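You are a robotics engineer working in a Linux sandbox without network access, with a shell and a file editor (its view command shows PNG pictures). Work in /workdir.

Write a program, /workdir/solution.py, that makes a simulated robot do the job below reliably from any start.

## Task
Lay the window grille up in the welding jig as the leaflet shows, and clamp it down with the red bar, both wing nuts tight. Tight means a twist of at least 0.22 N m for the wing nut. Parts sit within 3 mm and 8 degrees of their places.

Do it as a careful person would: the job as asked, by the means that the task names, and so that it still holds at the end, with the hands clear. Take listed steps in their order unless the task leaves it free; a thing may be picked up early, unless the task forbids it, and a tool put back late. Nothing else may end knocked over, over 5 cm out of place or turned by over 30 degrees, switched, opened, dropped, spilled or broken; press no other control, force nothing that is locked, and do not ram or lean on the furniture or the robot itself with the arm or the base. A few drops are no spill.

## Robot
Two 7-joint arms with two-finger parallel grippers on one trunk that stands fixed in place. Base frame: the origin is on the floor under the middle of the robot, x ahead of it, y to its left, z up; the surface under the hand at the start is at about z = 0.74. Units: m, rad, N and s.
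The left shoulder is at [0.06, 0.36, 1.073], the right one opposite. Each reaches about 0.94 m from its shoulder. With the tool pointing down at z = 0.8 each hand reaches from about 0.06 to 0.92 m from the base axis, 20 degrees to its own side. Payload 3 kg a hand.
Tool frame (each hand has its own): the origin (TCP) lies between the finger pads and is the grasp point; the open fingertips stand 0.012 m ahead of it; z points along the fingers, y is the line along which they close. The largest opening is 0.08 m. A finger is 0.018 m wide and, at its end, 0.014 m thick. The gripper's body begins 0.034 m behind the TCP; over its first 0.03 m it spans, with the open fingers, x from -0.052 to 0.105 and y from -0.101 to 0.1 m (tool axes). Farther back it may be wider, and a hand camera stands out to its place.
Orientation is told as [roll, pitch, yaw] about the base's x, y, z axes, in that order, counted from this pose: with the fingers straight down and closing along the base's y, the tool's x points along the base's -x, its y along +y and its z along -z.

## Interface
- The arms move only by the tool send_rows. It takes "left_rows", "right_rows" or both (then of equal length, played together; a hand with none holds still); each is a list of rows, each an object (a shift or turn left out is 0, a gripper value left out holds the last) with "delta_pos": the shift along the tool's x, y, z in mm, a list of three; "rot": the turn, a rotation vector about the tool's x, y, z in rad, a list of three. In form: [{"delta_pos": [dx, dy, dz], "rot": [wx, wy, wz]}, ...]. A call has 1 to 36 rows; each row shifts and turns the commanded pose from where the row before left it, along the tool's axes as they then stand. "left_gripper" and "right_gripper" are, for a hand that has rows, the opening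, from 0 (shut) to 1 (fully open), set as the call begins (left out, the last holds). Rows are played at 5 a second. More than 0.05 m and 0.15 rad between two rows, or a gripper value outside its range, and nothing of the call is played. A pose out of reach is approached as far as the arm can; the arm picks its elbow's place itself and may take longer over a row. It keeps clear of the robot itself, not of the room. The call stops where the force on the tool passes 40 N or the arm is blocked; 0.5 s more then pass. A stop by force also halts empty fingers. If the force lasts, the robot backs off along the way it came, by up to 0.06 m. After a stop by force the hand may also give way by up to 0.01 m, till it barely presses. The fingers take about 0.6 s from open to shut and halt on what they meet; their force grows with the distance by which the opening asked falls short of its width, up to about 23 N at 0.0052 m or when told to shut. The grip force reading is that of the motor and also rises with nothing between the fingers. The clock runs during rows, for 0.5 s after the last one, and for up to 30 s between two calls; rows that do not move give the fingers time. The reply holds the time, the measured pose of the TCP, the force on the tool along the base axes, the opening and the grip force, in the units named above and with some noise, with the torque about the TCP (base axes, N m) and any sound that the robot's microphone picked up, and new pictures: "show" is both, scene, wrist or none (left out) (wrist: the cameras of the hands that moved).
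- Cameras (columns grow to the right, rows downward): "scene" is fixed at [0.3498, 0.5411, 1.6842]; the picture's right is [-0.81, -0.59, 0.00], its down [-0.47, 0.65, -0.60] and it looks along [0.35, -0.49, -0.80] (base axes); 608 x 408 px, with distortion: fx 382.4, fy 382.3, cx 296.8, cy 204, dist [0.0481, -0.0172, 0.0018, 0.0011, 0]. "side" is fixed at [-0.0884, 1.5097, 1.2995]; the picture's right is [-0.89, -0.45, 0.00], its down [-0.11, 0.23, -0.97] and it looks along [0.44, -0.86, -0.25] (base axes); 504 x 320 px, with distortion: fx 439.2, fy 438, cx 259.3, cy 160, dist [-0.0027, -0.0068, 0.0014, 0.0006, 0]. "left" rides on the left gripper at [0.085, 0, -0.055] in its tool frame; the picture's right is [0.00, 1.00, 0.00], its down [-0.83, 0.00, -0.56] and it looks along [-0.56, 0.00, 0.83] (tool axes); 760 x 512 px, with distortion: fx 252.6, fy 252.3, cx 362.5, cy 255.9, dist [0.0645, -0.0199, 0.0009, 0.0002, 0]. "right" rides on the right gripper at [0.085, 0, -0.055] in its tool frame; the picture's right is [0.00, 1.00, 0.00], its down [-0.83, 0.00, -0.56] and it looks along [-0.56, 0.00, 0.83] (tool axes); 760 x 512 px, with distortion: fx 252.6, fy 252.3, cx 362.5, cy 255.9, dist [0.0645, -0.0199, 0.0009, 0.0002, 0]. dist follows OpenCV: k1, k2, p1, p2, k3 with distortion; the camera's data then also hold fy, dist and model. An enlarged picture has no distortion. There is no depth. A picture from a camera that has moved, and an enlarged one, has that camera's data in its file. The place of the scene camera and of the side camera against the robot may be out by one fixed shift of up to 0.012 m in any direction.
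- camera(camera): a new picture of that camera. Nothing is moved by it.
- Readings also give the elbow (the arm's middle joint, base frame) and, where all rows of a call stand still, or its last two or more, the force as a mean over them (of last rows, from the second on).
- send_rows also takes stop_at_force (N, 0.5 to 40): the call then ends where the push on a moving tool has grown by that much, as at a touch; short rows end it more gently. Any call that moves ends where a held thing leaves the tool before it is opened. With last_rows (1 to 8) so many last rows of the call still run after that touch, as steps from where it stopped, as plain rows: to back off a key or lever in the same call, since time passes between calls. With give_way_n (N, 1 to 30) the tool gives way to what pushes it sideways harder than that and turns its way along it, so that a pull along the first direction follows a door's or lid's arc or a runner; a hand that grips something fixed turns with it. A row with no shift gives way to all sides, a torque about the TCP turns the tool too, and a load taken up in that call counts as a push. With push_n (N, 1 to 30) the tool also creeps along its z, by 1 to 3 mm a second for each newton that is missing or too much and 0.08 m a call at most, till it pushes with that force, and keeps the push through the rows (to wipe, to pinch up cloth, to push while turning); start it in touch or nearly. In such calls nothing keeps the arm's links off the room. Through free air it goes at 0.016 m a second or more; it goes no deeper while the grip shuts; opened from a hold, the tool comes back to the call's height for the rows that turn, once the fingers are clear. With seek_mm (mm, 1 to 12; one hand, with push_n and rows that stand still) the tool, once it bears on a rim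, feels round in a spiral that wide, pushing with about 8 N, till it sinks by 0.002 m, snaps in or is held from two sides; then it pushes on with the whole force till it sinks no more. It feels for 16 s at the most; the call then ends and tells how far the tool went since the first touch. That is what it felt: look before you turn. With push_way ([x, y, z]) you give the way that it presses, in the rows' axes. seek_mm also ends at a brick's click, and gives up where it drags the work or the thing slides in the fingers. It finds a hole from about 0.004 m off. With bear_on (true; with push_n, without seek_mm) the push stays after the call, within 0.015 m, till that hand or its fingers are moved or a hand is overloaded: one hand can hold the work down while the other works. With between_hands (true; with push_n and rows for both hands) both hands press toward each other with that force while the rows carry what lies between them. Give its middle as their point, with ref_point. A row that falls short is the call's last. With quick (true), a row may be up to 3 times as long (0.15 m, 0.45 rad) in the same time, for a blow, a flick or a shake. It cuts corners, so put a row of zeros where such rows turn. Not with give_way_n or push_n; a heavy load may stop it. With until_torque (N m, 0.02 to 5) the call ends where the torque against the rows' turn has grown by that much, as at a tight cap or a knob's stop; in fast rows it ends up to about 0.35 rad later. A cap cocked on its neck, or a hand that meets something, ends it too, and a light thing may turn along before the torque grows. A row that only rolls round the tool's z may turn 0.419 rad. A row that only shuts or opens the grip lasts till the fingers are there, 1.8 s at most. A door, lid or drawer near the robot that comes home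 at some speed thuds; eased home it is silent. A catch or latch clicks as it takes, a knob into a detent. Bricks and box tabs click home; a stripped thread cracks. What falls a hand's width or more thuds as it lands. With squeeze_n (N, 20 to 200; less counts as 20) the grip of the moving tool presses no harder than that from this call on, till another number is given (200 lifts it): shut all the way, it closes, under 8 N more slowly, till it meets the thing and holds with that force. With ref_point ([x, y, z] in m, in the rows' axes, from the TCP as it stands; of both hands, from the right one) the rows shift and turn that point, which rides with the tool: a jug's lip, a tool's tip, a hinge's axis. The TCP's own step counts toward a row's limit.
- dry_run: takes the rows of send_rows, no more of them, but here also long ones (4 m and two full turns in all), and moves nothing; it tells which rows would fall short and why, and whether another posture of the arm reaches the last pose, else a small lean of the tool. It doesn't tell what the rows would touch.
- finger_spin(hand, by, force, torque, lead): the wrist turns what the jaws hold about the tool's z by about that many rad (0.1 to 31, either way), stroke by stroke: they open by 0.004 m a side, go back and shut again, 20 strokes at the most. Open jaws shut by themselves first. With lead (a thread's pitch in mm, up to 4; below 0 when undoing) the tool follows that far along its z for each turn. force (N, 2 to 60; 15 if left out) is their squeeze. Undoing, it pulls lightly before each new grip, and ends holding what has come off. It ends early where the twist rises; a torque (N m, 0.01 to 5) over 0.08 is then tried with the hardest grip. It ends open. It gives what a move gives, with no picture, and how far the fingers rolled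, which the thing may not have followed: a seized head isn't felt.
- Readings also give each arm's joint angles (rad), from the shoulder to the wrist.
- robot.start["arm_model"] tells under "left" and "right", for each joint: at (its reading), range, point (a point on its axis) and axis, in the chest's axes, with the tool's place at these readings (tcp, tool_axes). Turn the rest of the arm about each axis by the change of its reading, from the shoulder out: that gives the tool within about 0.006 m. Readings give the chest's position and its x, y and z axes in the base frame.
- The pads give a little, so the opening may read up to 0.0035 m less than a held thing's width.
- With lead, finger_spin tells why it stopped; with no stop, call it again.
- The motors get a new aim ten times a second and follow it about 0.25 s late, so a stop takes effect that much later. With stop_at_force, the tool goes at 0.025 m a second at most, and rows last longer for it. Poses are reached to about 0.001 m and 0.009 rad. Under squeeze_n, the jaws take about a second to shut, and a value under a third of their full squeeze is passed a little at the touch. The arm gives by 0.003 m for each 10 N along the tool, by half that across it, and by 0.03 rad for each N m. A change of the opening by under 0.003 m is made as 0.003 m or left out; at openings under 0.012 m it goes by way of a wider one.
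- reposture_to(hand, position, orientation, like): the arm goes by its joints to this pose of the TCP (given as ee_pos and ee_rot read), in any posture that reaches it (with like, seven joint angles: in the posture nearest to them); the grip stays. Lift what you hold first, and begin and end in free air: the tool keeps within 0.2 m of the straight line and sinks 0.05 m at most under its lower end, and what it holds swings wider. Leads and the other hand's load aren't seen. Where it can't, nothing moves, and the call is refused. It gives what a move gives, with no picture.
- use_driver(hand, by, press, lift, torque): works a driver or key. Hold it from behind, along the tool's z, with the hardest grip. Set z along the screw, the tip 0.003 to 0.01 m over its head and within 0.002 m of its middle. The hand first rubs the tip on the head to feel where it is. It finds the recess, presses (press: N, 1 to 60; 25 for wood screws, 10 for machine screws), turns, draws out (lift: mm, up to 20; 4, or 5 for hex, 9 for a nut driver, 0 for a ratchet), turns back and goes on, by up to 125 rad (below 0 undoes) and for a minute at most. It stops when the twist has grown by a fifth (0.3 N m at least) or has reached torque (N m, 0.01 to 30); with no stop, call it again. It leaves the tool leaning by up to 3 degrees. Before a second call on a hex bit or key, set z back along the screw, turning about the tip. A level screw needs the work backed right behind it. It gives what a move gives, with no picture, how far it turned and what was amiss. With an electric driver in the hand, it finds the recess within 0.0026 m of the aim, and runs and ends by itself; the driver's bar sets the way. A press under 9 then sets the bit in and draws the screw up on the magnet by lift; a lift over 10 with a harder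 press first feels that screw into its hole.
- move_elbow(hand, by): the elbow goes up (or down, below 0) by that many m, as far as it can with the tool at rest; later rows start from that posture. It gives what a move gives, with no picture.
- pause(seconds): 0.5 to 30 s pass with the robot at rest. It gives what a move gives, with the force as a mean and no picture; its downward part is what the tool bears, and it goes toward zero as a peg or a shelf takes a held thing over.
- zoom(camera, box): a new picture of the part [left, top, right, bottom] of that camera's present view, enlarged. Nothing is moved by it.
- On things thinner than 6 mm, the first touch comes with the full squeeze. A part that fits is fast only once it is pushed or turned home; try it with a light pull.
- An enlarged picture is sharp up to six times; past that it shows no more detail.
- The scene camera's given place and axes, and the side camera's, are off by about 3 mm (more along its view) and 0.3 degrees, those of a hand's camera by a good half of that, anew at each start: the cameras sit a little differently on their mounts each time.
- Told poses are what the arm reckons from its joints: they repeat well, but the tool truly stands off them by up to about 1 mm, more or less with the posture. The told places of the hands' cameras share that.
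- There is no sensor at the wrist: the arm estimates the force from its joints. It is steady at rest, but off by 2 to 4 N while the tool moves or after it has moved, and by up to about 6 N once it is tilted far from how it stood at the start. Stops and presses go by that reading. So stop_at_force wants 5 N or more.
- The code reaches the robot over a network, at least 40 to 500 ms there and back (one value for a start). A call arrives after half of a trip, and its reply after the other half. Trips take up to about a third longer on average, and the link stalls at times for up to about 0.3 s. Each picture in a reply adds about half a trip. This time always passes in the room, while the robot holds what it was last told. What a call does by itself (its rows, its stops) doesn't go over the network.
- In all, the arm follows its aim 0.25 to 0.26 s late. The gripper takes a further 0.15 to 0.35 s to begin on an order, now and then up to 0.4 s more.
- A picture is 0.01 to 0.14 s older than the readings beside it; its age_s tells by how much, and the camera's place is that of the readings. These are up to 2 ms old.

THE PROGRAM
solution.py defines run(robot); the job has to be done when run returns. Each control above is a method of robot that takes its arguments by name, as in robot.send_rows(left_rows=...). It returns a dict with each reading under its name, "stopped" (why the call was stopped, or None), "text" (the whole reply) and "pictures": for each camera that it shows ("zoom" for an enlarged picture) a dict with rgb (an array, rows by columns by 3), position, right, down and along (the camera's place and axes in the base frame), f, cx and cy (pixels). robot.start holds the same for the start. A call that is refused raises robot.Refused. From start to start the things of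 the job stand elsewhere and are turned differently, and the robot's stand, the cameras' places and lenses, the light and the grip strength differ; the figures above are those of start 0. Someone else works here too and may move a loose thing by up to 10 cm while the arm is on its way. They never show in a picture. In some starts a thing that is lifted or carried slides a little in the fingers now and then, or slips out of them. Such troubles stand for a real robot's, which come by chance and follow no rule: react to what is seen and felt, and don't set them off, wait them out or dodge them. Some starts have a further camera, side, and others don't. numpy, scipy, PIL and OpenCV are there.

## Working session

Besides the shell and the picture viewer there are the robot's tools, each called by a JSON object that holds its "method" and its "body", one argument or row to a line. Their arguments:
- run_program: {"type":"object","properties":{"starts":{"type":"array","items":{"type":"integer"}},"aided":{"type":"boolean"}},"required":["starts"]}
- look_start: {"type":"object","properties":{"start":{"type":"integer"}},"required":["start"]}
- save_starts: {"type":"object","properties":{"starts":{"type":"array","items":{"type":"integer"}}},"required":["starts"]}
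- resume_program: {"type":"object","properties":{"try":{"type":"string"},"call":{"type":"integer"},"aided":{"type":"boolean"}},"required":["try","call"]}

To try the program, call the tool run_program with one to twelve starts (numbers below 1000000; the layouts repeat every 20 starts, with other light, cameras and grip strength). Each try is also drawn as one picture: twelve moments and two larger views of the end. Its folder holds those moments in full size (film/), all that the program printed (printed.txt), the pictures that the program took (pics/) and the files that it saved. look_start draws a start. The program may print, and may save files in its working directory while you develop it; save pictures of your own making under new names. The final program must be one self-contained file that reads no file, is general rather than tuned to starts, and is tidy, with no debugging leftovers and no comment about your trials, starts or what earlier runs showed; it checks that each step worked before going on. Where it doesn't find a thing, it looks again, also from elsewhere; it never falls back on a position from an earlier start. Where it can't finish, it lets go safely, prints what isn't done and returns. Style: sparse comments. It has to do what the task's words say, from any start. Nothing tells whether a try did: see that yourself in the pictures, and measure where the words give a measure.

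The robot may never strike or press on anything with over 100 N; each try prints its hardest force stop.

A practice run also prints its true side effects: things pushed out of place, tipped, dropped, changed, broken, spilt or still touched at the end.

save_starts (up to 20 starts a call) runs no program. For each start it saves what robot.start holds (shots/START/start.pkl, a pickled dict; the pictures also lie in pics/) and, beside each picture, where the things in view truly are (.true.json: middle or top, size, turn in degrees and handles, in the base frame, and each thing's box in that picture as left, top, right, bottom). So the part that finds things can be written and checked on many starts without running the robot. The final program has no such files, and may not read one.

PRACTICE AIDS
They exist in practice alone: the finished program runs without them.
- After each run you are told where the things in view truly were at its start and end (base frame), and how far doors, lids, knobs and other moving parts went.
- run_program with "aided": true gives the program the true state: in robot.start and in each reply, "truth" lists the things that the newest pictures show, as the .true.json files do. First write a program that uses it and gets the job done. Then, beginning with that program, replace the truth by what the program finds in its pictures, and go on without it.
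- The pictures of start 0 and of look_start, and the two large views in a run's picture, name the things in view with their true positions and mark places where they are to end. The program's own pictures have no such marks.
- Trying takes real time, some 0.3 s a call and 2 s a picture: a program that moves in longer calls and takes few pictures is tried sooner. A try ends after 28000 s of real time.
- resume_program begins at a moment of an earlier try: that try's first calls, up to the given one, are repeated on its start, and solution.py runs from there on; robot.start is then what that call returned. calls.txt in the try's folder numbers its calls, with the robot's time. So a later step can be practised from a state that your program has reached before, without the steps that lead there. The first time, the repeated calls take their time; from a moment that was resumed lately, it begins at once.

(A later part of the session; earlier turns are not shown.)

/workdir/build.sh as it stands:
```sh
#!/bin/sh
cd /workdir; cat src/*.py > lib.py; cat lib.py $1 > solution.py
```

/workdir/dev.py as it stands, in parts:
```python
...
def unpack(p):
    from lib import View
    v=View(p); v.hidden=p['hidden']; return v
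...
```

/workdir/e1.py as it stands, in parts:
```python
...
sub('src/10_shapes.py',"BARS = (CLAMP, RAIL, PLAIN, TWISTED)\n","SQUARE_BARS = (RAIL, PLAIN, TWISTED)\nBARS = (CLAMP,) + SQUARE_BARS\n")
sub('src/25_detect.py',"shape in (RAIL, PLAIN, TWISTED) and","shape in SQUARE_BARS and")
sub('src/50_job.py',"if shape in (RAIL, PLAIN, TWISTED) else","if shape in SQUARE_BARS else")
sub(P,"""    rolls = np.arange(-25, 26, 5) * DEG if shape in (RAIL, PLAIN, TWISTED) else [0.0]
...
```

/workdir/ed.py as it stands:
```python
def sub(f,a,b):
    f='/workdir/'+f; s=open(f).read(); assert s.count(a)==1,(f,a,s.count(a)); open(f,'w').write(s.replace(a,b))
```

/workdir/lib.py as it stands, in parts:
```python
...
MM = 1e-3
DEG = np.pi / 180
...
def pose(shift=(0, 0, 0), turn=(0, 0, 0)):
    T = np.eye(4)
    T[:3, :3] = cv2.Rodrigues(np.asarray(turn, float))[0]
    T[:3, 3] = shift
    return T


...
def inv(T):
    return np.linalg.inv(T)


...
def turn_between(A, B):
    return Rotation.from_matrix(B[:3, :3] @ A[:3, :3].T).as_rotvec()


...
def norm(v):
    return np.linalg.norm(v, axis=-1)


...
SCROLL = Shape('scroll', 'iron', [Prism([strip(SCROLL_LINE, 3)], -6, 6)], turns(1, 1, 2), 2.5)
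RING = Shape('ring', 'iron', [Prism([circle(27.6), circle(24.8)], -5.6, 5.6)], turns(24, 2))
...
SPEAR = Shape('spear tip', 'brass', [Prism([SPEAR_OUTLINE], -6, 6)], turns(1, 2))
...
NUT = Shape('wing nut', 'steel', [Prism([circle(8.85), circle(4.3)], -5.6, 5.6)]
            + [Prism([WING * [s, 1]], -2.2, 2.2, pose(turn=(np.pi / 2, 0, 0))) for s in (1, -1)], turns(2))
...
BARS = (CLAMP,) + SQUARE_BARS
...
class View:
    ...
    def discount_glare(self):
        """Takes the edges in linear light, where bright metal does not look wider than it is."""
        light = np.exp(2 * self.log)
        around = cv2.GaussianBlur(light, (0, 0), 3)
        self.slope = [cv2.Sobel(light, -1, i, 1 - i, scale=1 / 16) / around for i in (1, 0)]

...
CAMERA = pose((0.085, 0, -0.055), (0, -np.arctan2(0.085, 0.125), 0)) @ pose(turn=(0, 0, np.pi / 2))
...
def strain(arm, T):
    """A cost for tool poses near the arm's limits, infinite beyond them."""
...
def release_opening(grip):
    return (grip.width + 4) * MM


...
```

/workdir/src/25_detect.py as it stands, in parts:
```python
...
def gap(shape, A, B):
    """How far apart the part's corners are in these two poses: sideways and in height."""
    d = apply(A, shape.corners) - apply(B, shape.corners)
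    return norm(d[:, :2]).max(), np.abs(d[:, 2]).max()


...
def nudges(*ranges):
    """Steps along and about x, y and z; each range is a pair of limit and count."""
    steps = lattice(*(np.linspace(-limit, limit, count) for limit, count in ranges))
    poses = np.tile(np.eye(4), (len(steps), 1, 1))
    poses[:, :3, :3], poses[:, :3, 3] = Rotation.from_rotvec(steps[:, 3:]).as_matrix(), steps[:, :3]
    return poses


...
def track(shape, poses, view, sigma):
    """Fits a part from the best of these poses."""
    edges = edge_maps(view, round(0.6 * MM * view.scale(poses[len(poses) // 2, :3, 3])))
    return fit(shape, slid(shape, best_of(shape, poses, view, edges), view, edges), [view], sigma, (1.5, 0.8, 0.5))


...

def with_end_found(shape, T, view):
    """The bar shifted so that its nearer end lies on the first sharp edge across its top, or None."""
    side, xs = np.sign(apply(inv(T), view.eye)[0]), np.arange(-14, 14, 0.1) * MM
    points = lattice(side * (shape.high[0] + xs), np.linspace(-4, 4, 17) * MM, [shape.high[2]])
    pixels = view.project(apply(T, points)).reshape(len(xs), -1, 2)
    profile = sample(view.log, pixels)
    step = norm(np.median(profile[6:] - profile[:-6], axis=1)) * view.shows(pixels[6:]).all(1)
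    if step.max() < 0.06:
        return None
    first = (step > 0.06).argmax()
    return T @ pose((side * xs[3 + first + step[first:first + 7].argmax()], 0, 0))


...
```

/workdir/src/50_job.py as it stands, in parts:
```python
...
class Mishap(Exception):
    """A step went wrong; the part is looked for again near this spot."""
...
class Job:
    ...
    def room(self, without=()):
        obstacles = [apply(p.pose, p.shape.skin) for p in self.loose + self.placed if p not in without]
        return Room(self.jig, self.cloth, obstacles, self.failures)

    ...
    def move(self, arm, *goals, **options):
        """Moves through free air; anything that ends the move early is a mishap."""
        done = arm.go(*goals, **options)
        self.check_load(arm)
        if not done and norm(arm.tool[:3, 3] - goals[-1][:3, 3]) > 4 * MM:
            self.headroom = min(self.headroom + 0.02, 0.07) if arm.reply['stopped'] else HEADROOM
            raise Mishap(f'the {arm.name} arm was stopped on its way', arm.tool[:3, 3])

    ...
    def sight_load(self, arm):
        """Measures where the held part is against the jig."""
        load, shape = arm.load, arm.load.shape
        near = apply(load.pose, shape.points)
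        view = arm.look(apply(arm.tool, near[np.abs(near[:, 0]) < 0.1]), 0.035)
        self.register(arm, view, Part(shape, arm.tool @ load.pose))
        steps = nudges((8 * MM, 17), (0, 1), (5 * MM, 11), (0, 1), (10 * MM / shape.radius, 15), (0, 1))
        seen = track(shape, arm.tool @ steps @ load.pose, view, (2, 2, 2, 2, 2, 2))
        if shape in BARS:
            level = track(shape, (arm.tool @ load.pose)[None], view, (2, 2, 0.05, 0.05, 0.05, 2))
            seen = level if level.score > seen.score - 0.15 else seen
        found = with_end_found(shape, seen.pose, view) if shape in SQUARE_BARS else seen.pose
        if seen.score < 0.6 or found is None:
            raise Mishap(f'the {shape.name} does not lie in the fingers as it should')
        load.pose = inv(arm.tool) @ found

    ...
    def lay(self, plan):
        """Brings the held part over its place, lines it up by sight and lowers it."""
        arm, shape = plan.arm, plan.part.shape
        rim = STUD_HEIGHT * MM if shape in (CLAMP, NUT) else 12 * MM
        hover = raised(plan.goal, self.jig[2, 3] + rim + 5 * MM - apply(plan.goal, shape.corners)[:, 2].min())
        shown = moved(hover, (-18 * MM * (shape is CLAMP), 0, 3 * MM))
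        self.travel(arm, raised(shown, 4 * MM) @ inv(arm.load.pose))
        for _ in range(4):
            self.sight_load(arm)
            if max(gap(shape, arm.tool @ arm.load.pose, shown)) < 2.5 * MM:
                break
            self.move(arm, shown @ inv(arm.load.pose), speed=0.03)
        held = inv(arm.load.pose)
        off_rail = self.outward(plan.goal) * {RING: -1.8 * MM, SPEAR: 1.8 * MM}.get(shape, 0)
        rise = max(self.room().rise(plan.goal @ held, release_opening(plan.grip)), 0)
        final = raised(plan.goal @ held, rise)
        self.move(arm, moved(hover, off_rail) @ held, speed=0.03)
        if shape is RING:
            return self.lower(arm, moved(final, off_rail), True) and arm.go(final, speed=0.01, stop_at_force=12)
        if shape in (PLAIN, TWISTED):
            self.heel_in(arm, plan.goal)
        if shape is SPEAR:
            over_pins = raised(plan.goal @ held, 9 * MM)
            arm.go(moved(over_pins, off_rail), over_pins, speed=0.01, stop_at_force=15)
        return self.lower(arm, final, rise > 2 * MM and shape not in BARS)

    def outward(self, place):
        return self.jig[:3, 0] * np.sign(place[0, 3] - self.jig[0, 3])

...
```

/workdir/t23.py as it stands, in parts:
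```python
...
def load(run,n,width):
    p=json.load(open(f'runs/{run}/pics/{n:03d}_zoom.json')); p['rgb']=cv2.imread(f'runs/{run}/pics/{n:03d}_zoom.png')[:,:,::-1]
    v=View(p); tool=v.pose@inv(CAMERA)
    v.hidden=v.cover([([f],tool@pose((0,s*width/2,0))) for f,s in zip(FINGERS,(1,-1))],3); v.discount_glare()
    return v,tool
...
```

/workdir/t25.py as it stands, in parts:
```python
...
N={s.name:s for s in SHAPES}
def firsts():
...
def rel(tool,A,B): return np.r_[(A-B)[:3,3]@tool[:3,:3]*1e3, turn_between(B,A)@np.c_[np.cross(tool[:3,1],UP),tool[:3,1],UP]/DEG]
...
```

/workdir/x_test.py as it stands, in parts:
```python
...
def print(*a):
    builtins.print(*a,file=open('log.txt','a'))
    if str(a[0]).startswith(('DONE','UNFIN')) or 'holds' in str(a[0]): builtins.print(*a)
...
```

```bash
cd /workdir && export OMP_NUM_THREADS=1; (python t25.py scroll > v/t_a.txt &  python t25.py ring diamond wing > v/t_b.txt; wait); cat v/t_a.txt | cut -c1-175; echo; cat v/t_b.txt | cut -c1-175
```

```text
...............................032s120 181 scro | 0.70 [-4.2  0.3  3.6 -0.3 -1.9 -0.8] | 0.80 [-1.7  0.4  2.1 -0.6 -0.3  3.4] | 0.70 [-4.2  0.3  3.6 -0.3 -1.9 -0.8]
...032s121 161 scro | 0.81 [-2.6  0.3  1.3  0.3 -0.6  1.4] | 0.92 [-1.2  0.   0.3  0.1 -0.3  2.6] | 0.92 [-1.2  0.   0.3  0.1 -0.3  2.6]
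........032s126 195 scro | 0.55 [ 7.6 -0.4  3.1 -0.1 13.3 -0.1] | 0.85 [ 0.3 -0.  -0.2  0.2  0.7 -0. ] | 0.51 [ 5.6  0.6  5.   0.3 13.3  3.7]
.............................................................................................

030s103 266 ring | 0.99 [-0.4 -0.  -0.1 -0.2 -0.3  0.1] | 0.97 [-0.3 -0.  -0.1 -0.2 -0.2  3.1] | 0.96 [-0.7 -0.1  0.2 -0.2 -0.5 -3.1]
030s104 228 ring | 0.95 [-0.6  0.   0.6 -0.1 -0.6  0.1] | 0.94 [-0.3  0.   0.3  0.  -0.3 -3. ] | 0.93 [-0.5  0.   0.6 -0.  -0.5 -2.9]
030s104 247 ring | 0.97 [ 0.3 -0.  -0.2  0.  -0.2  0.1] | 0.96 [ 0.2 -0.  -0.1  0.  -0.2 -6. ] | 0.95 [-0.  -0.   0.1  0.  -0.4 -3.1]
...030s104 432 wing | 0.40 [1.5 0.1 1.1 0.6 4.5 0. ] | 0.41 [-1.3  0.5  4.8 -0.6  0.4 -6.7] | 0.41 [-1.3  0.5  4.8 -0.6  0.4 -6.7]
030s104 439 wing | 0.40 [ 6.3 -0.4 -4.6 -1.7 18.3  1. ] | 0.39 [1.5 0.4 1.4 0.2 0.1 3.6] | 0.40 [0.1 0.4 3.3 0.2 9.1 4.1]
030s104 446 wing | 0.37 [11.3 -0.3 -7.3 -0.2 23.5  1.1] | 0.34 [-5.5  0.1 -0.8 -1.7  1.3  4.7] | 0.42 [-1.7 -0.1  5.  -0.6  7.6  3.2]
030s104 456 wing | 0.42 [ 6.9  0.5 -5.   0.7  9.8 -0.3] | 0.44 [ 1.1  0.   1.4  0.2 -0.5 -8.2] | 0.42 [ 3.9 -0.  -1.  -0.3  6.3 -7.5]
030s104 463 wing | 0.34 [-13.2  -0.2   1.7   0.1 -12.8   1.2] | 0.45 [-4.4 -0.2  4.1 -1.   0.1  7.5] | 0.49 [-12.9  -0.1   0.1  -1.7 -16.5   7.8]
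030s104 470 wing | 0.42 [ -7.6  -0.   -5.6  -1.2 -20.3   1.5] | 0.44 [ 1.2  0.5 -4.8  1.   1.1  4. ] | 0.45 [10.2 -0.2 -6.4 -0.3 23.8  3.7]
030s104 480 wing | 0.37 [11.4 -0.  -7.  -0.6 24.3  0.9] | 0.24 [-4.1  0.3  5.4  0.3  0.   7.3] | 0.42 [-2.  -0.   4.6  0.1  6.8  2.4]
.030s105 216 ring | 0.96 [-0.4 -0.  -0.   0.1 -0.4 -0. ] | 0.97 [-0.  -0.  -0.3  0.2 -0.1  3. ] | 0.97 [-0.  -0.  -0.3  0.2 -0.1  3. ]
...030s105 355 wing | 0.50 [-0.8  0.5  4.   0.8  0.5  1.3] | 0.56 [-1.7  0.5  4.8  1.7 -1.   2.6] | 0.46 [-2.1  0.5  4.9  1.8 -3.   3.1]
030s105 362 wing | 0.46 [21.1 -0.   0.4 -0.8 24.6  0.3] | 0.37 [2.2 0.1 5.3 0.1 0.7 8. ] | 0.46 [21.1 -0.   0.4 -0.8 24.6  0.3]
030s105 369 wing | 0.49 [ 8.7 -0.3 -4.2 -0.3 23.2  1.3] | 0.49 [-4.4  0.4  5.  -0.8  0.9  4.5] | 0.46 [-1.4  0.1  4.5 -0.9  6.9  3.3]
030s105 379 wing | 0.28 [ 3.5 -0.2 -1.  -0.3  2.8  0. ] | 0.34 [ 1.9 -0.1  0.4  0.4 -0.3 -7.6] | 0.34 [ 1.9 -0.1  0.4  0.4 -0.3 -7.6]
030s105 386 wing | 0.34 [-0.6  0.3  3.3 -0.6  1.1 -0.7] | 0.38 [0.  0.1 2.5 0.4 1.8 7.6] | 0.40 [10.8  0.1 -7.6 -2.3 24.3 -6.8]
030s105 393 wing | 0.38 [-1.7  0.4  4.2 -0.2 -2.9 -0.2] | 0.36 [-1.5 -0.1  4.4 -0.1 -0.6  4.1] | 0.41 [ 3.2 -0.3 -1.2 -1.4 13.5 -8.6]
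030s105 403 wing | 0.50 [ 4.1 -0.4 -1.4 -2.1 17.6  0.5] | 0.46 [-1.4 -0.1  5.  -0.4 -0.7  1.6] | 0.42 [-0.6  0.1  3.7 -1.3  9.3  2.2]
.....030s108 364 wing | 0.46 [-0.6  0.4  4.3 -0.1  2.3 -0.3] | 0.42 [-0.8  0.3  4.5  0.7 -0.9  0.9] | 0.46 [-0.6  0.4  4.3 -0.1  2.3 -0.3]
030s108 371 wing | 0.57 [-1.3  0.6  4.8  0.1 -3.  -0.7] | 0.94 [ 1.1  0.1  2.3 -0.3  0.5  9.9] | 0.88 [ 2.3  0.1  1.2 -0.6  1.4  9.3]
030s108 378 wing | 0.63 [ 9.4 -0.7 -5.4 -0.9  6.6  3.3] | 0.96 [ 0.1 -0.4  2.6 -0.  -0.   7.2] | 0.96 [ 0.1 -0.4  2.6 -0.  -0.   7.2]
..030s108 402 wing | 0.25 [ 3.2  0.5 -1.3  0.   6.8 -0. ] | 0.38 [ 1.8  0.   1.1  0.1 -0.1 -7.3] | 0.37 [ 1.9  0.1  0.7 -0.3  6.5 -7.9]
030s108 409 wing | 0.34 [-0.2  0.4  2.9 -1.   1.  -1.1] | 0.41 [0.1 0.2 2.7 0.8 1.2 7.9] | 0.43 [ 13.1   0.3 -10.1  -1.4  23.3  -6.5]
030s108 416 wing | 0.36 [-3.1  0.1  5.  -0.6 -7.4 -0.5] | 0.40 [-0.2 -0.1  2.8  0.6  0.9  7.6] | 0.44 [ 4.5 -0.7 -2.8 -3.4 17.7 -7.4]
..030s111 218 ring | 0.97 [ 0.3  0.1 -0.5  0.   0.1 -0. ] | 0.96 [ 0.2  0.1 -0.5  0.   0.1  3.1] | 0.96 [ 0.2  0.1 -0.5  0.   0.1  3.1]
...030s111 359 wing | 0.45 [-3.4  0.1  5.3  2.2 -7.1 -1.6] | 0.41 [ 7.1 -0.1 -4.3 -0.8  0.6 -6.8] | 0.41 [ 7.1 -0.1 -4.3 -0.8  0.6 -6.8]
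.030s111 373 wing | 0.52 [-3.3  0.7  5.8 -0.7 -4.7 -1.7] | 0.92 [-0.1  0.2  2.5 -0.  -0.  -7.8] | 0.92 [-0.1  0.2  2.5 -0.  -0.  -7.8]
030s111 380 wing | 0.51 [2.3 0.  0.3 0.6 3.1 0.8] | 0.94 [-0.4  0.2  2.9  0.2 -0.1 -8.9] | 0.94 [-0.4  0.2  2.9  0.1 -0.4 -8.9]
030s111 390 wing | 0.26 [-2.1 -0.4  4.8 -0.7 -3.5  0.1] | 0.22 [-3.1 -0.2  5.4 -0.   0.3 -3.6] | 0.27 [-1.9 -0.2  4.6 -0.1 -3.7 -3.5]
030s111 397 wing | 0.40 [-2.   0.3  4.8 -0.2 -2.7  0.1] | 0.42 [0.1 0.2 2.7 0.2 0.5 8.2] | 0.42 [-1.9  0.2  5.2 -0.2  8.  -6.1]
030s111 404 wing | 0.40 [-0.7  0.2  3.8  0.5 -0.1  0.1] | 0.42 [-1.2  0.3  4.4  0.1 -0.2  7.5] | 0.45 [-1.8  0.3  5.2 -0.7  8.  -7.3]
030s111 414 wing | 0.51 [ 1.2 -0.   1.1 -0.4 -0.   1.4] | 0.92 [-0.4  0.2  2.7  0.4 -0.1 -9.1] | 0.92 [-0.4  0.2  2.7  0.3 -0.3 -9. ]
.031s112 462 ring | 0.95 [ 0.4 -0.  -0.4  0.1  0.1 -0.1] | 0.96 [ 0.4 -0.1 -0.4  0.1  0.1  6.2] | 0.96 [ 0.4 -0.1 -0.4  0.1  0.1  6.2]
...031s112 762 wing | 0.42 [ 3.5 -0.1  0.8  0.2  0.5  1.1] | 0.42 [ 3.5 -0.1  0.8  0.2  0.5  1.1] | 0.42 [ 3.5 -0.1  0.8  0.2  0.5  1.1]
031s112 769 wing | 0.42 [-1.4  0.2  4.7 -0.4  0.7 -0.1] | 0.50 [ 1.5  0.3  1.2  0.1 -0.3  3.6] | 0.54 [-0.9  0.7  3.8  0.9 -2.5  4.8]
031s112 776 wing | 0.46 [-27.2  -0.2   1.1  -0.6 -24.    0.1] | 0.54 [-0.3 -0.4  3.5 -0.2 -1.4  6. ] | 0.56 [-1.4 -0.2  4.6 -0.2 -3.2  6.6]
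031s112 786 wing | 0.22 [-0.5  0.2  3.5 -0.3 -6.6  0.3] | 0.31 [ 2.6  0.4  0.2  0.2 -0.3 -7.4] | 0.31 [ 1.8  0.4  1.   0.9 -3.2 -7.4]
031s112 793 wing | 0.39 [ 6.2 -0.2 -4.  -0.9 16.6  1.1] | 0.38 [-0.1  0.8  3.5 -0.   0.1  7.4] | 0.38 [-0.1  0.8  3.5 -0.   0.1  7.4]
031s112 800 wing | 0.35 [ 5.5  0.  -3.3 -0.5 16.7  0.5] | 0.41 [-0.9  0.9  4.6 -0.1  0.   7.7] | 0.33 [ 4.1  0.2  0.9  1.2 13.2  8.6]
031s112 810 wing | 0.49 [-16.7  -0.1  -0.9   0.1 -16.9  -0.7] | 0.55 [-0.8 -0.3  4.  -0.1 -1.1  3.5] | 0.43 [-13.6   0.2  -0.6  -0.1 -19.9  -6.5]
.031s118 553 ring | 0.93 [-0.2 -0.1  0.3 -0.1 -0.5 -0.1] | 0.95 [ 0.1 -0.   0.  -0.1 -0.2  6.2] | 0.93 [-0.2 -0.1  0.3 -0.1 -0.5 -0.1]
.032s120 219 ring | 0.60 [-4.3  0.3  3.8  0.3 -2.8  0. ] | 0.67 [-2.3 -0.   2.5  0.1  0.2  6. ] | 0.67 [-4.3  0.3  3.8  0.7 -2.5  6.2]
....032s120 410 wing | 0.37 [ 5.  -0.4 -1.2  0.  -0.3  0.5] | 0.37 [ 5.  -0.4 -1.2  0.  -0.3  0.5] | 0.37 [ 5.  -0.4 -1.2  0.  -0.3  0.5]
032s120 417 wing | 0.37 [-0.5  0.4  4.7  0.6  3.5 -0. ] | 0.51 [ 0.2  0.5  3.6  0.2 -1.4  7.7] | 0.49 [-0.8  0.4  4.4 -0.2 -3.   7.8]
032s120 424 wing | 0.37 [ 2.7  0.1 -0.6 -0.3  6.1 -0.3] | 0.47 [ 0.  -0.2  2.5 -0.3 -0.9  4.8] | 0.41 [-22.    0.4   1.8   1.6 -23.5  -8.4]
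032s120 434 wing | 0.32 [23.3  0.3  1.9  0.7 20.6 -0.8] | 0.37 [ 0.1  0.2  3.6  0.1 -1.   3.5] | 0.27 [21.2  0.2  1.6  2.2 20.3  6.4]
032s120 441 wing | 0.44 [-0.7  0.2  4.5  0.5  6.   0.2] | 0.50 [ 6.4 -0.  -5.1 -0.2 -0.6  8.6] | 0.50 [ 6.4 -0.  -5.1 -0.2 -0.6  8.6]
032s120 448 wing | 0.46 [ 4.   0.1 -1.9 -0.1 -0.2  1.5] | 0.49 [-0.3  0.5  3.   1.7  1.3  2.7] | 0.49 [-0.3  0.5  3.   1.7  1.3  2.7]
032s120 458 wing | 0.42 [-19.5   0.4  -1.4   0.8 -23.6   0.7] | 0.50 [-1.1 -0.2  3.8 -0.  -1.5  6.3] | 0.37 [-15.1  -0.1  -1.6  -0.5 -23.8  -3.7]
032s121 195 ring | 0.96 [-0.4 -0.   0.3 -0.2 -0.5  0.1] | 0.95 [-0.1 -0.1 -0.  -0.1 -0.2  6.2] | 0.94 [-0.4 -0.   0.2 -0.2 -0.5  6.2]
....032s121 431 wing | 0.39 [ 3.8 -0.1 -3.1  1.2  3.  -0.7] | 0.44 [-0.4  0.5  4.2 -0.9  0.6 -6.9] | 0.44 [ 5.3  0.7 -3.5 -0.  18.3 -6.1]
032s121 438 wing | 0.32 [11.2  0.4 -7.7 -0.  23.9  0.1] | 0.39 [-1.8  0.3  5.2  1.   1.   8.4] | 0.39 [-1.8  0.3  5.2  1.   1.   8.4]
032s121 445 wing | 0.35 [ 0.4 -0.2  2.3 -0.4  9.5  0.8] | 0.39 [-0.8 -0.   3.2 -0.1 -0.1  7.2] | 0.39 [ 2.  -0.2  0.3 -0.4  3.2  7.2]
032s121 455 wing | 0.43 [ 1.8 -0.   0.6  0.2 -0.2  0.1] | 0.43 [ 1.8 -0.   0.6  0.2 -0.2  0.1] | 0.29 [10.1  0.   5.  -0.2  3.6 -7.5]
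032s121 462 wing | 0.46 [-14.2  -0.4   2.6   0.   -9.8  -0.8] | 0.40 [-5.4 -0.3 -4.6 -1.7  1.1  6.9] | 0.39 [-15.4  -0.4   2.7  -2.1 -16.7   8.4]
032s121 469 wing | 0.47 [-15.3  -0.6   3.2  -1.  -10.8   1.7] | 0.49 [-2.5 -0.5 -5.5 -0.3  0.   8.5] | 0.50 [-22.6  -0.3   2.8  -1.7 -20.3   7.5]
032s121 479 wing | 0.34 [ 0.2 -0.2  2.4 -0.9  9.3  0.2] | 0.41 [-0.8 -0.1  3.1  0.1  0.   7.5] | 0.41 [ 1.5  0.1  0.4 -0.9 10.6 -7. ]
032s126 227 ring | 0.92 [-0.4 -0.  -0.3  0.3  0.3 -0.1] | 0.92 [-0.4 -0.  -0.3  0.3  0.3  6.1] | 0.92 [-0.4 -0.  -0.3  0.3  0.3  6.1]
032s126 257 ring | 0.96 [-0.1  0.   0.5  0.2 -0.1 -0. ] | 0.95 [0.3 0.1 0.2 0.2 0.3 3.1] | 0.95 [0.3 0.1 0.2 0.2 0.3 3.1]
...032s126 490 wing | 0.42 [ 2.   0.1 -1.1  0.7  3.1 -0.9] | 0.43 [-1.6  0.4  5.  -0.8  0.4 -6.4] | 0.47 [-0.5  0.2  3.9 -1.7  3.  -6.4]
032s126 497 wing | 0.38 [ 0.1  0.1  2.9 -0.7 10.7  0.1] | 0.30 [ 8.  -0.2 -3.8 -1.7 -0.3  6.5] | 0.32 [ 7.8 -0.3 -5.9 -0.3 20.6  4.2]
032s126 504 wing | 0.39 [-2.1  0.3  4.4  0.1  6.8 -0. ] | 0.40 [ 2.6  0.1 -1.3 -0.5 -0.5  2.7] | 0.47 [-2.   0.3  4.5 -0.   7.2 -2.9]
032s126 511 wing | 0.41 [-0.4  0.3  2.8 -0.5 -0.3 -0.9] | 0.44 [-0.7  0.2  3.3 -0.  -0.1  3.3] | 0.44 [13.6 -0.1  0.6 -1.9 24.  -3.6]
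032s126 521 wing | 0.33 [-0.8 -0.   4.1 -0.6 -3.1  0.1] | 0.36 [-0.8  0.1  4.2 -0.1 -0.5 -3.7] | 0.34 [-1.3  0.1  4.6 -0.2 -3.3 -3.6]
032s126 528 wing | 0.42 [ 2.8  0.6 -1.   0.3  0.5  0. ] | 0.43 [ 2.3  0.4 -0.   1.3  1.3  4.4] | 0.43 [ 2.3  0.4 -0.   1.3  1.3  4.4]
032s126 535 wing | 0.41 [10.2 -0.2 -6.2 -0.2 24.   0.6] | 0.38 [ 2.2 -0.6  1.7 -0.2 -0.2 -0.2] | 0.41 [10.2 -0.2 -6.2 -0.2 24.   0.6]
032s126 545 wing | 0.41 [-1.8  0.3  4.5  0.1 -0.5 -0.7] | 0.43 [ 0.5  0.2  1.8 -0.3  0.4  7.4] | 0.38 [-1.9  0.3  4.1 -0.8  7.1 -7.7]
032s126 552 wing | 0.38 [-0.1  0.1  2.5  0.6  0.5 -0.2] | 0.48 [ 0.5  0.   2.  -0.5 -0.3  7.9] | 0.48 [ 0.5  0.   2.  -0.5 -0.3  7.9]
.032s127 258 ring | 0.95 [-0.1  0.   0.2  0.2 -0.3 -0.1] | 0.96 [ 0.1  0.  -0.   0.2 -0.1  3.1] | 0.96 [ 0.1  0.  -0.   0.2 -0.1  3.1]
...032s127 407 wing | 0.47 [-0.3  0.4  3.7  0.8 -1.7  0.9] | 0.42 [-1.7  0.3  5.1  1.4  1.9 -6.6] | 0.46 [ 1.9  0.   1.3 -0.1  6.3 -7.7]
032s127 414 wing | 0.41 [-0.5  0.5  3.6  0.8  0.5 -0.4] | 0.55 [-0.5  0.6  3.6 -0.3 -0.5  7. ] | 0.54 [-1.5  0.7  4.5 -0.4 -2.7  7.6]
032s127 421 wing | 0.38 [-1.4  0.1  4.  -0.8  3.5 -1.4] | 0.47 [-0.2 -0.3  3.3 -0.6 -1.6  5.1] | 0.44 [-23.    0.4   2.    1.5 -24.1  -8.2]
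032s127 428 wing | 0.50 [-19.9   0.3   1.2  -0.1 -20.8   0.6] | 0.36 [-8.8  0.4 -4.8  0.8  1.6  0.2] | 0.50 [-19.9   0.3   1.2  -0.1 -20.8   0.6]
032s127 438 wing | 0.33 [-1.2 -0.2  4.1 -0.7 -3.5  0.1] | 0.33 [ 0.  -0.   2.9 -0.  -1.   3.6] | 0.29 [-0.8 -0.1  3.4 -0.6  3.4 -7.1]
032s127 445 wing | 0.37 [ 3.2  0.  -2.  -0.1 -6.3 -0.1] | 0.44 [ 3.4  0.2 -2.5 -0.5 -0.1  6.6] | 0.38 [ 0.8 -0.3 -0.4 -0.2 -4.1  3.8]
032s127 452 wing | 0.36 [ 1.2  0.3 -1.   0.2 -3.6  0.6] | 0.37 [0.1 0.1 2.7 1.6 1.2 4. ] | 0.44 [-0.4  0.3  3.7 -0.8 10.3 -6.8]
032s127 462 wing | 0.39 [-16.8   0.3  -2.6  -0.6 -20.7  -0.6] | 0.57 [-1.3  0.3  4.5 -2.3 -3.1  7.7] | 0.39 [-16.8   0.3  -2.6  -0.6 -20.7  -0.6]
032s129 266 ring | 0.93 [-0.4  0.1 -0.1  0.1  0.1  0.1] | 0.93 [-0.4  0.1 -0.1  0.1  0.1 -3. ] | 0.93 [-0.4  0.1 -0.1  0.1  0.1 -3. ]
032s129 285 ring | 0.98 [ 0.4 -0.  -0.   0.1 -0.1  0. ] | 0.96 [ 0.2 -0.1  0.1  0.1 -0.2  6. ] | 0.96 [ 0.2 -0.1  0.1  0.1 -0.2  6. ]
...032s129 525 wing | 0.39 [ 1.   0.8  1.5  1.  -0.7  1.1] | 0.41 [ 5.6  0.1 -4.7  0.7  0.4 -3.2] | 0.40 [ 0.1  0.7  1.4  1.3  7.3 -6.2]
032s129 532 wing | 0.35 [0.  0.3 1.6 0.8 9.6 1.1] | 0.41 [-2.5  0.5  4.4  1.  -0.3  6.8] | 0.41 [-2.5  0.5  4.4  1.  -0.3  6.8]
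032s129 539 wing | 0.31 [-1.1 -0.7  4.4 -0.5  6.8 -0.6] | 0.42 [-0.1 -0.9  3.9  0.  -0.2  7.2] | 0.31 [-1.2 -0.5  4.7 -0.3  3.   6.6]
032s129 549 wing | 0.22 [ -1.4  -0.    4.6  -0.2 -10.1  -0.4] | 0.32 [ 1.2 -0.   2.6  0.1 -0.7 -7.2] | 0.32 [ 1.2 -0.   2.6  0.1 -0.7 -7.2]
032s129 556 wing | 0.39 [ 7.8 -0.6 -5.6  0.3 18.8  1.3] | 0.47 [ 5.3  0.4 -4.3 -0.6  0.5  7.3] | 0.39 [ 5.  -0.2 -2.5  0.6 17.8  3.9]
032s129 563 wing | 0.37 [-0.   0.6  4.2 -0.7  9.1 -0.4] | 0.38 [ 6.2  0.3 -5.4 -0.2  0.2  6.4] | 0.43 [ 5.1 -0.2 -2.7  0.5 17.5  4.1]
032s129 573 wing | 0.29 [-21.6   0.7   1.9  -0.2 -23.8  -1.2] | 0.43 [ 0.3 -0.8  2.9 -0.2 -0.4  6.8] | 0.41 [-1.6 -0.3  4.4 -1.4  6.3 -7.9]
.033s133 238 ring | 0.95 [ 0.   0.  -0.2  0.3  0.3 -0.1] | 0.96 [ 0.  -0.  -0.2  0.3  0.3  3.1] | 0.96 [ 0.  -0.  -0.2  0.3  0.3  3.1]
...033s133 405 wing | 0.39 [ 7.2 -0.2 -3.1  0.   2.9  0.4] | 0.40 [ 6.2 -0.2 -3.2 -0.6 -0.1  1.1] | 0.39 [ 7.2 -0.2 -3.1  0.   2.9  0.4]
033s133 412 wing | 0.47 [-0.3  0.1  3.5  1.2  2.1  0.7] | 0.58 [-0.   0.4  2.9 -0.1  0.   8.3] | 0.58 [-0.   0.4  2.9 -0.1  0.   8.3]
033s133 419 wing | 0.38 [-0.3 -0.1  2.9 -0.6  3.6 -0.5] | 0.53 [-0.1 -0.2  3.  -0.5 -1.4  6.9] | 0.39 [-22.4   0.3   1.6   2.5 -23.3  -7.2]
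033s133 429 wing | 0.30 [ 0.4  0.2  2.6 -0.1 -1.1 -0.2] | 0.31 [ 0.7  0.3  2.4  0.1 -0.9 -7.4] | 0.30 [ 1.   0.3  1.8  0.2 -2.8 -3.5]
033s133 436 wing | 0.37 [ 1.3  0.5 -0.1  0.1 -2.8  0.6] | 0.40 [-1.1  0.4  4.4  0.5  0.1  6.9] | 0.39 [ 4.9 -0.3 -2.7 -2.8 17.1 -7.4]
033s133 443 wing | 0.44 [ 5.3 -0.4 -2.9 -0.3 17.   1.7] | 0.36 [1.5 0.1 0.6 1.2 0.2 3. ] | 0.38 [ 0.6  0.1  0.8  0.6 -2.8  3.3]
033s133 453 wing | 0.38 [-20.8  -0.    0.8   0.5 -23.8   0. ] | 0.38 [-7.8  0.2 -5.9  0.4 -1.3 -3.4] | 0.41 [-16.4   0.2   1.1   0.4 -23.6  -7.5]
033s133 460 wing | 0.46 [-20.6   0.3   0.8   1.1 -23.6  -0.1] | 0.53 [ 0.  -0.2  2.7  0.1 -1.3  3.6] | 0.46 [-20.6   0.3   0.8   1.1 -23.6  -0.1]
033s134 197 ring | 0.96 [-0.4 -0.   0.1  0.6 -0.9 -0. ] | 0.98 [-0.1 -0.1 -0.2  0.7 -0.6 -0.1] | 0.95 [-0.4 -0.   0.2  0.6 -1.   6.1]
033s134 216 ring | 0.95 [-0.2  0.  -0.4  0.5  0.  -0.2] | 0.96 [-0.2  0.  -0.4  0.5 -0.   3.1] | 0.96 [-0.2  0.  -0.4  0.5 -0.   3.1]
..033s134 354 wing | 0.43 [ 3.5  0.  -1.5 -0.1 10.4 -0.5] | 0.38 [ 2.2  0.  -0.3 -0.   0.9  8.2] | 0.43 [ 3.5  0.  -1.5 -0.1 10.4 -0.5]
.033s134 396 wing | 0.40 [-1.4  0.2  5.   0.9 -3.3  0.9] | 0.48 [-0.2  0.3  3.7 -0.7  0.3 -7.1] | 0.42 [ 0.8  0.2  2.4 -1.3 11.  -6.2]
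033s134 403 wing | 0.43 [ 5.1 -0.6 -2.7 -0.5 18.2  0.5] | 0.26 [ 8.2 -0.1 -1.6 -0.3  0.9  4.2] | 0.41 [ 5.2  0.3 -2.9 -1.1 18.   4.2]
033s134 410 wing | 0.41 [ 5.  -0.3 -3.4 -1.1 17.1  0.9] | 0.36 [-3.5  0.7  3.1 -0.9 -0.   4.1] | 0.41 [ 5.  -0.3 -3.4 -1.1 17.1  0.9]
033s134 421 wing | 0.39 [ 3.2  0.6 -0.8  0.1  2.4 -0.1] | 0.40 [ 0.9  0.6  1.5 -0.  -0.6 -7.7] | 0.40 [ 0.9  0.6  1.5 -0.  -0.6 -7.7]
033s134 428 wing | 0.40 [-22.3   0.1  -6.2   0.7 -16.1   0. ] | 0.49 [ 0.4 -0.3  2.1  0.3 -1.1 -0.6] | 0.40 [-24.8  -0.1  -4.9   1.  -20.   -3.7]
033s134 435 wing | 0.37 [-22.2   0.3  -6.2   0.8 -15.6   0.4] | 0.44 [ 0.4 -0.2  2.2  0.2 -1.1 -0.1] | 0.41 [-27.3  -0.2  -3.9   1.6 -24.1  -6. ]
033s134 445 wing | 0.47 [-1.4  0.1  4.3 -0.7  6.9 -0.3] | 0.34 [-2.9  0.4  2.3 -0.3  0.2  0.4] | 0.47 [-1.4  0.1  4.3 -0.7  6.9 -0.3]
033s135 229 ring | 0.94 [-0.  -0.1 -0.2  0.2 -0.2 -0. ] | 0.95 [-0.1 -0.1 -0.2  0.1 -0.2  6.1] | 0.95 [-0.1 -0.1 -0.2  0.1 -0.2  6.1]
....033s135 386 wing | 0.48 [-1.9  0.   5.1  0.7 -3.3 -0.7] | 0.44 [-3.4 -0.2  6.1 -0.5  1.1 -6.4] | 0.47 [-2.1 -0.   5.  -0.3  4.2 -7.2]
033s135 393 wing | 0.55 [-0.1  0.1  3.  -0.5 -0.9 -0.6] | 0.95 [  0.8  -0.2   2.   -0.2   0.3 -11.1] | 0.90 [ -0.2  -0.1   3.    0.3  -0.4 -10.9]
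033s135 400 wing | 0.43 [-26.8   0.3  -9.6   0.4 -23.9  -0.7] | 0.49 [-0.5  0.4  3.7  1.  -1.3 -7.8] | 0.45 [ 1.4  0.3  1.   1.7 10.8  6.8]
033s135 407 wing | 0.42 [ -7.    0.1  -0.    0.9 -13.   -0.4] | 0.39 [-8.3  0.2 -4.7  0.  -0.  -0.2] | 0.45 [ 2.9  0.2 -0.8 -0.8 13.7 -7.5]
033s135 417 wing | 0.20 [-0.8  0.5  3.2 -0.1  0.1  0.1] | 0.23 [-0.9  0.6  3.3  0.   0.1 -3.8] | 0.27 [ 0.7  0.1  2.4  1.1 -6.2 -7.2]
033s135 424 wing | 0.38 [ 5.3 -0.2 -4.1 -0.1 16.7  1.5] | 0.38 [-0.9  0.7  3.8  0.3  0.5  7.9] | 0.40 [ 5.1  0.  -3.9 -0.3 16.6  2.7]
033s135 431 wing | 0.37 [ 8.6  0.1 -6.6 -0.3 19.6  1.8] | 0.37 [-1.3  0.8  4.3  0.3  0.3  8.2] | 0.32 [-1.6  0.5  5.   1.   4.3  3.4]
033s135 441 wing | 0.45 [-27.3   0.3  -9.3   0.1 -23.9  -0.3] | 0.38 [-5.8 -0.  -5.1 -0.6 -0.4  4. ] | 0.47 [-4.8  0.1 -4.9 -0.6  3.2  4.3]
033s136 238 ring | 0.90 [-0.6  0.1 -0.8  0.1  0.6 -0. ] | 0.90 [-0.6  0.1 -0.7  0.1  0.6 -6.1] | 0.90 [-0.6  0.1 -0.7  0.1  0.6 -6.1]
033s136 257 ring | 0.97 [-0.9  0.1 -0.6  0.1 -0.2 -0. ] | 0.98 [-0.9  0.1 -0.6  0.1 -0.2  3.1] | 0.98 [-0.9  0.1 -0.6  0.1 -0.2  3.1]
...033s136 438 wing | 0.40 [ 5.7 -0.1 -2.4  0.5  0.5  1.4] | 0.40 [ 5.7 -0.1 -2.4  0.5  0.5  1.4] | 0.40 [ 5.7 -0.1 -2.4  0.5  0.5  1.4]
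033s136 445 wing | 0.42 [ 8.6 -0.5 -6.7 -0.6 19.   0.3] | 0.48 [ 0.   0.6  2.8 -0.4  0.1  7.5] | 0.48 [ 0.   0.6  2.8 -0.4  0.1  7.5]
033s136 452 wing | 0.34 [ 0.1 -0.5  3.8 -1.3  9.2 -0.8] | 0.49 [-0.2 -0.3  3.6 -0.2  0.1  7.3] | 0.46 [-1.9 -0.1  5.  -1.   6.9 -7.4]
033s136 462 wing | 0.27 [-2.  -0.2  4.8 -0.4 -6.8  0. ] | 0.26 [-1.2 -0.2  4.7  0.4 -0.5 -3.6] | 0.27 [-1.7 -0.3  4.8 -0.2 -3.3 -3.7]
033s136 469 wing | 0.39 [ 4.6 -0.1 -1.6 -0.3  4.4  2.2] | 0.91 [ 1.5  0.1  1.5 -0.3  0.2 -8.3] | 0.91 [ 1.5  0.1  1.5 -0.3  0.2 -8.3]
033s136 476 wing | 0.64 [-1.9  0.5  3.7 -0.9 -2.7 -3. ] | 0.90 [-0.4 -0.   2.1 -0.  -0.  -8.2] | 0.90 [-0.4 -0.   2.1 -0.  -0.  -8.2]
033s136 486 wing | 0.41 [-1.7 -0.2  5.2 -0.1 -2.4 -0.4] | 0.48 [-0.  -0.3  3.4 -0.2 -0.   7.2] | 0.47 [ 0.2 -0.3  3.2 -0.1  0.7  7. ]
.....033s137 406 wing | 0.44 [-1.9 -0.4  4.   1.4 -7.  -1.8] | 0.47 [ 8.1 -0.3 -4.7 -0.1  1.1 -6.4] | 0.44 [-1.3  0.1  4.6 -0.4  4.1 -6.7]
.033s137 420 wing | 0.48 [-0.6  0.5  3.2 -0.4 -0.6  0.3] | 0.65 [-0.2  0.1  2.6  1.8  1.7 -9.3] | 0.89 [ -1.7   0.5   4.1   0.6  -1.4 -13. ]
033s137 427 wing | 0.45 [-1.5  0.7  4.2  0.1 -2.9  0.6] | 0.51 [ 0.6 -0.4  1.7  1.6  2.8 -6.5] | 0.74 [ -4.2   0.3   6.1   0.6  -4.3 -11.8]
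033s137 437 wing | 0.33 [ 1.   0.3  1.9  0.  -2.5  0.1] | 0.32 [ 0.   0.2  3.3  0.  -0.9 -3.9] | 0.34 [ 0.4  0.3  2.6  0.2 -2.7 -3.9]
033s137 444 wing | 0.37 [-0.1  0.5  2.8 -0.   0.4  0. ] | 0.43 [ 4.8  0.5 -5.4 -0.4 -0.4  6.6] | 0.43 [ 4.8  0.5 -5.4 -0.4 -0.4  6.6]
033s137 451 wing | 0.37 [ 3.1  0.3 -3.2  0.1 -3.1  1.1] | 0.45 [ 3.1  0.2 -1.9  0.5  0.9  6.4] | 0.48 [ 1.7  0.3 -1.6  0.3 -3.5  7.8]
033s137 461 wing | 0.52 [ 0.6  0.3  1.9 -0.5 -0.  -0.7] | 0.52 [ 0.6  0.3  1.9 -0.5 -0.  -0.7] | 0.52 [ 0.6  0.3  1.9 -0.5 -0.  -0.7]
033s139 232 ring | 0.91 [ 0.2  0.  -0.5  0.1  0.  -0.1] | 0.94 [ 0.1  0.  -0.4  0.1 -0.1  6.2] | 0.94 [ 0.1  0.  -0.4  0.1 -0.1  6.2]
....033s139 439 wing | 0.44 [-1.   0.7  4.4 -0.5  0.2 -0.4] | 0.50 [-0.5  0.7  3.8 -0.7 -0.2 -5.9] | 0.50 [-0.5  0.7  3.8 -0.7 -0.2 -5.9]
033s139 446 wing | 0.39 [ 5.1 -0.5 -2.8 -0.1 18.3  0.9] | 0.30 [0.7 0.4 2.4 0.6 1.5 4.4] | 0.33 [ 7.3 -0.  -4.9 -0.2 20.4  3.6]
033s139 453 wing | 0.41 [-2.  -0.3  4.8 -0.9  7.5  2.8] | 0.39 [-5.3  0.3  5.1 -0.2  0.6  4.5] | 0.40 [-2.  -0.1  4.4 -0.4  6.7  3.4]
033s139 463 wing | 0.37 [-2.2  0.   5.3 -0.2 -6.3  0.2] | 0.38 [ 1.5 -0.2  1.7 -0.  -0.4 -7.3] | 0.38 [ 1.5 -0.2  1.7 -0.  -0.4 -7.3]
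033s139 470 wing | 0.36 [-13.7   0.1   2.4  -0.7 -10.2  -0. ] | 0.43 [-6.8  0.4  1.2  0.2  1.1  6.5] | 0.40 [-10.6  -0.   -2.2  -0.3 -16.9   7.8]
033s139 477 wing | 0.41 [-5.2 -0.1 -5.8  0.4 -6.7 -1.3] | 0.39 [-5.6  0.1  0.  -2.1  1.3  7.7] | 0.32 [ -9.8  -0.4  -2.9  -3.2 -16.9   7.4]
033s139 487 wing | 0.39 [10.4 -0.2 -6.1 -0.1 24.   1.1] | 0.38 [-3.7  0.4  3.1 -0.4  0.6  3.7] | 0.44 [-2.2 -0.   4.9 -0.5  7.   2.5]
033s142 235 ring | 0.95 [-0.8  0.   0.5  0.1 -0.6 -0.1] | 0.98 [-0.4 -0.   0.2  0.2 -0.3 -0.1] | 0.96 [-0.8  0.   0.5  0.1 -0.5  3. ]
033s142 254 ring | 0.97 [-0.2 -0.1 -0.3  0.1 -0.4 -0. ] | 0.99 [-0.2 -0.1 -0.3  0.1 -0.3  3.1] | 0.96 [-0.6 -0.1  0.1 -0.1 -0.6  6.1]
...033s142 491 wing | 0.53 [-1.1  0.7  4.7  0.9 -2.6  1.4] | 0.37 [ 4.6 -0.  -0.9  1.1 -0.1 -3.1] | 0.44 [ 0.7  0.4  2.6  0.8  6.5 -7.5]
033s142 498 wing | 0.50 [-0.5  0.7  3.6  1.2 -0.5  1.2] | 0.50 [-0.5  0.7  3.6  1.2 -0.5  1.2] | 0.62 [ 2.5  0.1  0.5  0.8  3.1 10.2]
033s142 505 wing | 0.58 [-0.7 -0.1  4.4 -3.  -2.8 -0.8] | 0.93 [ 0.4 -0.9  2.9 -0.4 -0.1  7. ] | 0.93 [ 0.4 -0.9  2.9 -0.4 -0.1  7. ]
.033s142 519 wing | 0.65 [ 4.4 -0.4 -3.9 -0.2 -3.1  1.7] | 0.94 [ 0.  -0.8  3.2 -0.3 -0.2  3. ] | 0.94 [ 0.  -0.8  3.2 -0.3 -0.2  3. ]
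033s142 529 wing | 0.30 [-2.5 -0.2  5.1  0.1 -6.4 -0.2] | 0.36 [-0.3  0.1  3.   0.9 -1.3 -7.6] | 0.36 [-0.3  0.1  3.   0.9 -1.3 -7.6]
033s142 536 wing | 0.32 [ 4.   0.4 -2.9 -0.4 -0.7 -0.9] | 0.43 [1.  0.2 1.6 0.1 0.4 8.1] | 0.41 [ 4.5 -0.5 -2.5 -3.  17.6 -8.2]
033s142 543 wing | 0.39 [ 1.3  0.2  1.6 -0.6  0.1 -0.5] | 0.41 [ 1.4  0.2  0.6  0.1 -0.   8.3] | 0.41 [ 1.4  0.2  0.6  0.1 -0.   8.3]
033s142 553 wing | 0.68 [-1.  -0.7  4.1 -0.5 -1.7  1. ] | 0.94 [-0.1 -0.8  3.1  0.1 -0.2  2.9] | 0.94 [-0.1 -0.8  3.1  0.1 -0.2  2.9]
044s143 480 ring | 0.96 [-0.5 -0.   0.3  0.2 -0.5  0. ] | 0.97 [-0.2 -0.1 -0.   0.2 -0.2  0.1] | 0.95 [-0.6 -0.   0.3  0.1 -0.6  3. ]
044s143 504 ring | 0.95 [-0.3 -0.  -0.5 -0.2  0.  -0. ] | 0.95 [-0.3 -0.  -0.4 -0.2  0.   6.1] | 0.95 [-0.3 -0.  -0.4 -0.2  0.   6.1]
...044s150 242 ring | 0.96 [-0.6 -0.1  0.3  0.2 -0.5 -0. ] | 0.96 [-0.4 -0.   0.   0.2 -0.2  6.1] | 0.95 [-0.6 -0.   0.3  0.2 -0.5  6.1]
044s150 263 ring | 0.97 [-0.4 -0.  -0.2  0.1 -0.3  0. ] | 0.96 [-0.2 -0.  -0.4  0.1 -0.1  6.1] | 0.96 [-0.4 -0.  -0.2  0.1 -0.3  6.1]
....044s152 243 ring | 0.94 [ 0.1 -0.1 -0.4  0.1 -0.2 -0. ] | 0.96 [ 0.1 -0.1 -0.4  0.1 -0.2 -3. ] | 0.96 [-0.2 -0.  -0.1  0.1 -0.5  3.1]
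........045s149 419 ring | 0.92 [-0.1  0.  -0.4  0.2 -0.2 -0.1] | 0.93 [-0.1  0.  -0.4  0.1 -0.2  6.1] | 0.93 [-0.1  0.  -0.4  0.1 -0.2  6.1]
.........047s176 223 ring | 0.78 [-4.8 -0.5  2.6 -0.  -1.3  0. ] | 0.89 [-3.2 -0.1  0.9  0.4 -0.1  0. ] | 0.78 [-4.8 -0.5  2.6 -0.  -1.3  0. ]
047s176 254 ring | 0.90 [-0.6  0.  -0.1 -0.2  0.3  0. ] | 0.90 [-0.6  0.  -0.1 -0.2  0.3  6.1] | 0.90 [-0.6  0.  -0.1 -0.2  0.3  6.1]
047s176 281 ring | 0.97 [-0.  -0.   0.1  0.1 -0.1 -0. ] | 0.97 [-0.  -0.   0.1  0.1 -0.1 -0. ] | 0.85 [-1.6 -0.4  1.4 -0.4 -1.1  2.9]
...
```

```bash
cd /workdir && export OMP_NUM_THREADS=1; cat > e21.py <<'E'
from ed import sub
sub('src/50_job.py','''        steps = nudges((8 * MM, 17), (0, 1), (5 * MM, 11), (0, 1), (10 * MM / shape.radius, 15), (0, 1))
        seen = track(shape, arm.tool @ steps @ load.pose, view, (2, 2, 2, 2, 2, 2))
        if shape in BARS:
            level = track(shape, (arm.tool @ load.pose)[None], view, (2, 2, 0.05, 0.05, 0.05, 2))
            seen = level if level.score > seen.score - 0.15 else seen
        found =''','''        seen = find_held(shape, arm.tool, load.pose, view)
        found =''')
sub('src/25_detect.py','''def with_end_found(''','''def find_held(shape, tool, held, view):
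    """Fits a part in the fingers. A tilt is hard to tell from a shift, so it has to fit clearly better."""
    shifts, none = [(8 * MM, 17), (0, 1), (5 * MM, 11), (0, 1)], (0, 1)
    tilted = track(shape, tool @ nudges(*shifts, (10 * MM / shape.radius, 15), none) @ held, view, (2,) * 6)
    if shape in BARS:
        level = track(shape, (tool @ held)[None], view, (2, 2, 0.05, 0.05, 0.05, 2))
    else:
        swivels = held @ nudges(*[none] * 5, (0.14, 5) if shape in (SCROLL, SPEAR) else none)
        level = track(shape, np.concatenate(tool @ nudges(*shifts, none, none) @ swivels[:, None]), view, (2,) * 6)
    return level if level.score > tilted.score - (0.15 if shape in (*BARS, SPEAR) else 0.03) else tilted


def with_end_found(''')
sub('src/50_job.py','''            self.sight_load(arm)
            if max(gap(shape, arm.tool @ arm.load.pose, shown)) < 2.5 * MM:
                break
            self.move(arm, shown @ inv(arm.load.pose), speed=0.03)
        held = inv(arm.load.pose)
        off_rail = self.outward(plan.goal) * {RING: -1.8 * MM, SPEAR: 1.8 * MM}.get(shape, 0)
        rise = max(self.room().rise(plan.goal @ held, release_opening(plan.grip)), 0)
''','''            self.sight_load(arm)
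            held = inv(arm.load.pose)
            rise = max(self.room().rise(plan.goal @ held, release_opening(plan.grip)), 0)
            awkward = rise > 5 * MM or np.isinf(strain(arm, plan.goal @ held))
            if awkward and norm(turn_between(plan.hold, held)) > 9 * DEG:
                raise Mishap(f'the {shape.name} has turned in the fingers')
            if max(gap(shape, arm.tool @ arm.load.pose, shown)) < 2.5 * MM:
                break
            self.move(arm, shown @ held, speed=0.03)
        off_rail = self.outward(plan.goal) * {RING: -1.8 * MM, SPEAR: 1.8 * MM}.get(shape, 0)
''')
E
python e21.py; sh build.sh
cat > t26.py <<'E'
from t25 import *
import collections
stat=collections.defaultdict(list)
for run,n,p in firsts():
    sh=N[p['shape']]
    if sh.name.split()[0] not in sys.argv[1:]: continue
    v=unpack(p); v.discount_glare(); tool=v.pose@inv(CAMERA); g=p['guess']
    if sh is NUT and norm((inv(tool)@g)[:3,3])>.02: continue
    r=find_held(sh,tool,inv(tool)@g,v); d=rel(tool,r.pose,g); stat[sh.name].append((r.score,np.abs(d[:3]).max(),np.abs(d[3:5]).max(),abs(d[5])))
    if r.score<.8 or np.abs(d[3:5]).max()>4: print(run,n,sh.name[:4],f'{r.score:.2f}',d,'was',rel(tool,p['found'],g))
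for k,s in stat.items(): s=np.array(s); print(k,len(s),'score min %.2f med %.2f'%(s[:,0].min(),np.median(s[:,0])),'max shift/tilt/yaw',s[:,1:].max(0))
E
(python t26.py scroll > v/t_a.txt &  python t26.py spear ring diamond wing > v/t_b.txt; wait); cat v/t_a.txt v/t_b.txt | cut -c1-160 | tail -40
```

```text
scroll 138 score min 0.80 med 0.94 max shift/tilt/yaw [7.6 3.5 3.4]
ring 52 score min 0.81 med 0.96 max shift/tilt/yaw [4.2 1.2 0.2]
diamond 25 score min 0.92 med 0.96 max shift/tilt/yaw [1.1 0.5 0.3]
spear tip 60 score min 0.91 med 0.98 max shift/tilt/yaw [2.  3.1 6.3]
wing nut 48 score min 0.94 med 0.97 max shift/tilt/yaw [1.6 1.  0.4]
```

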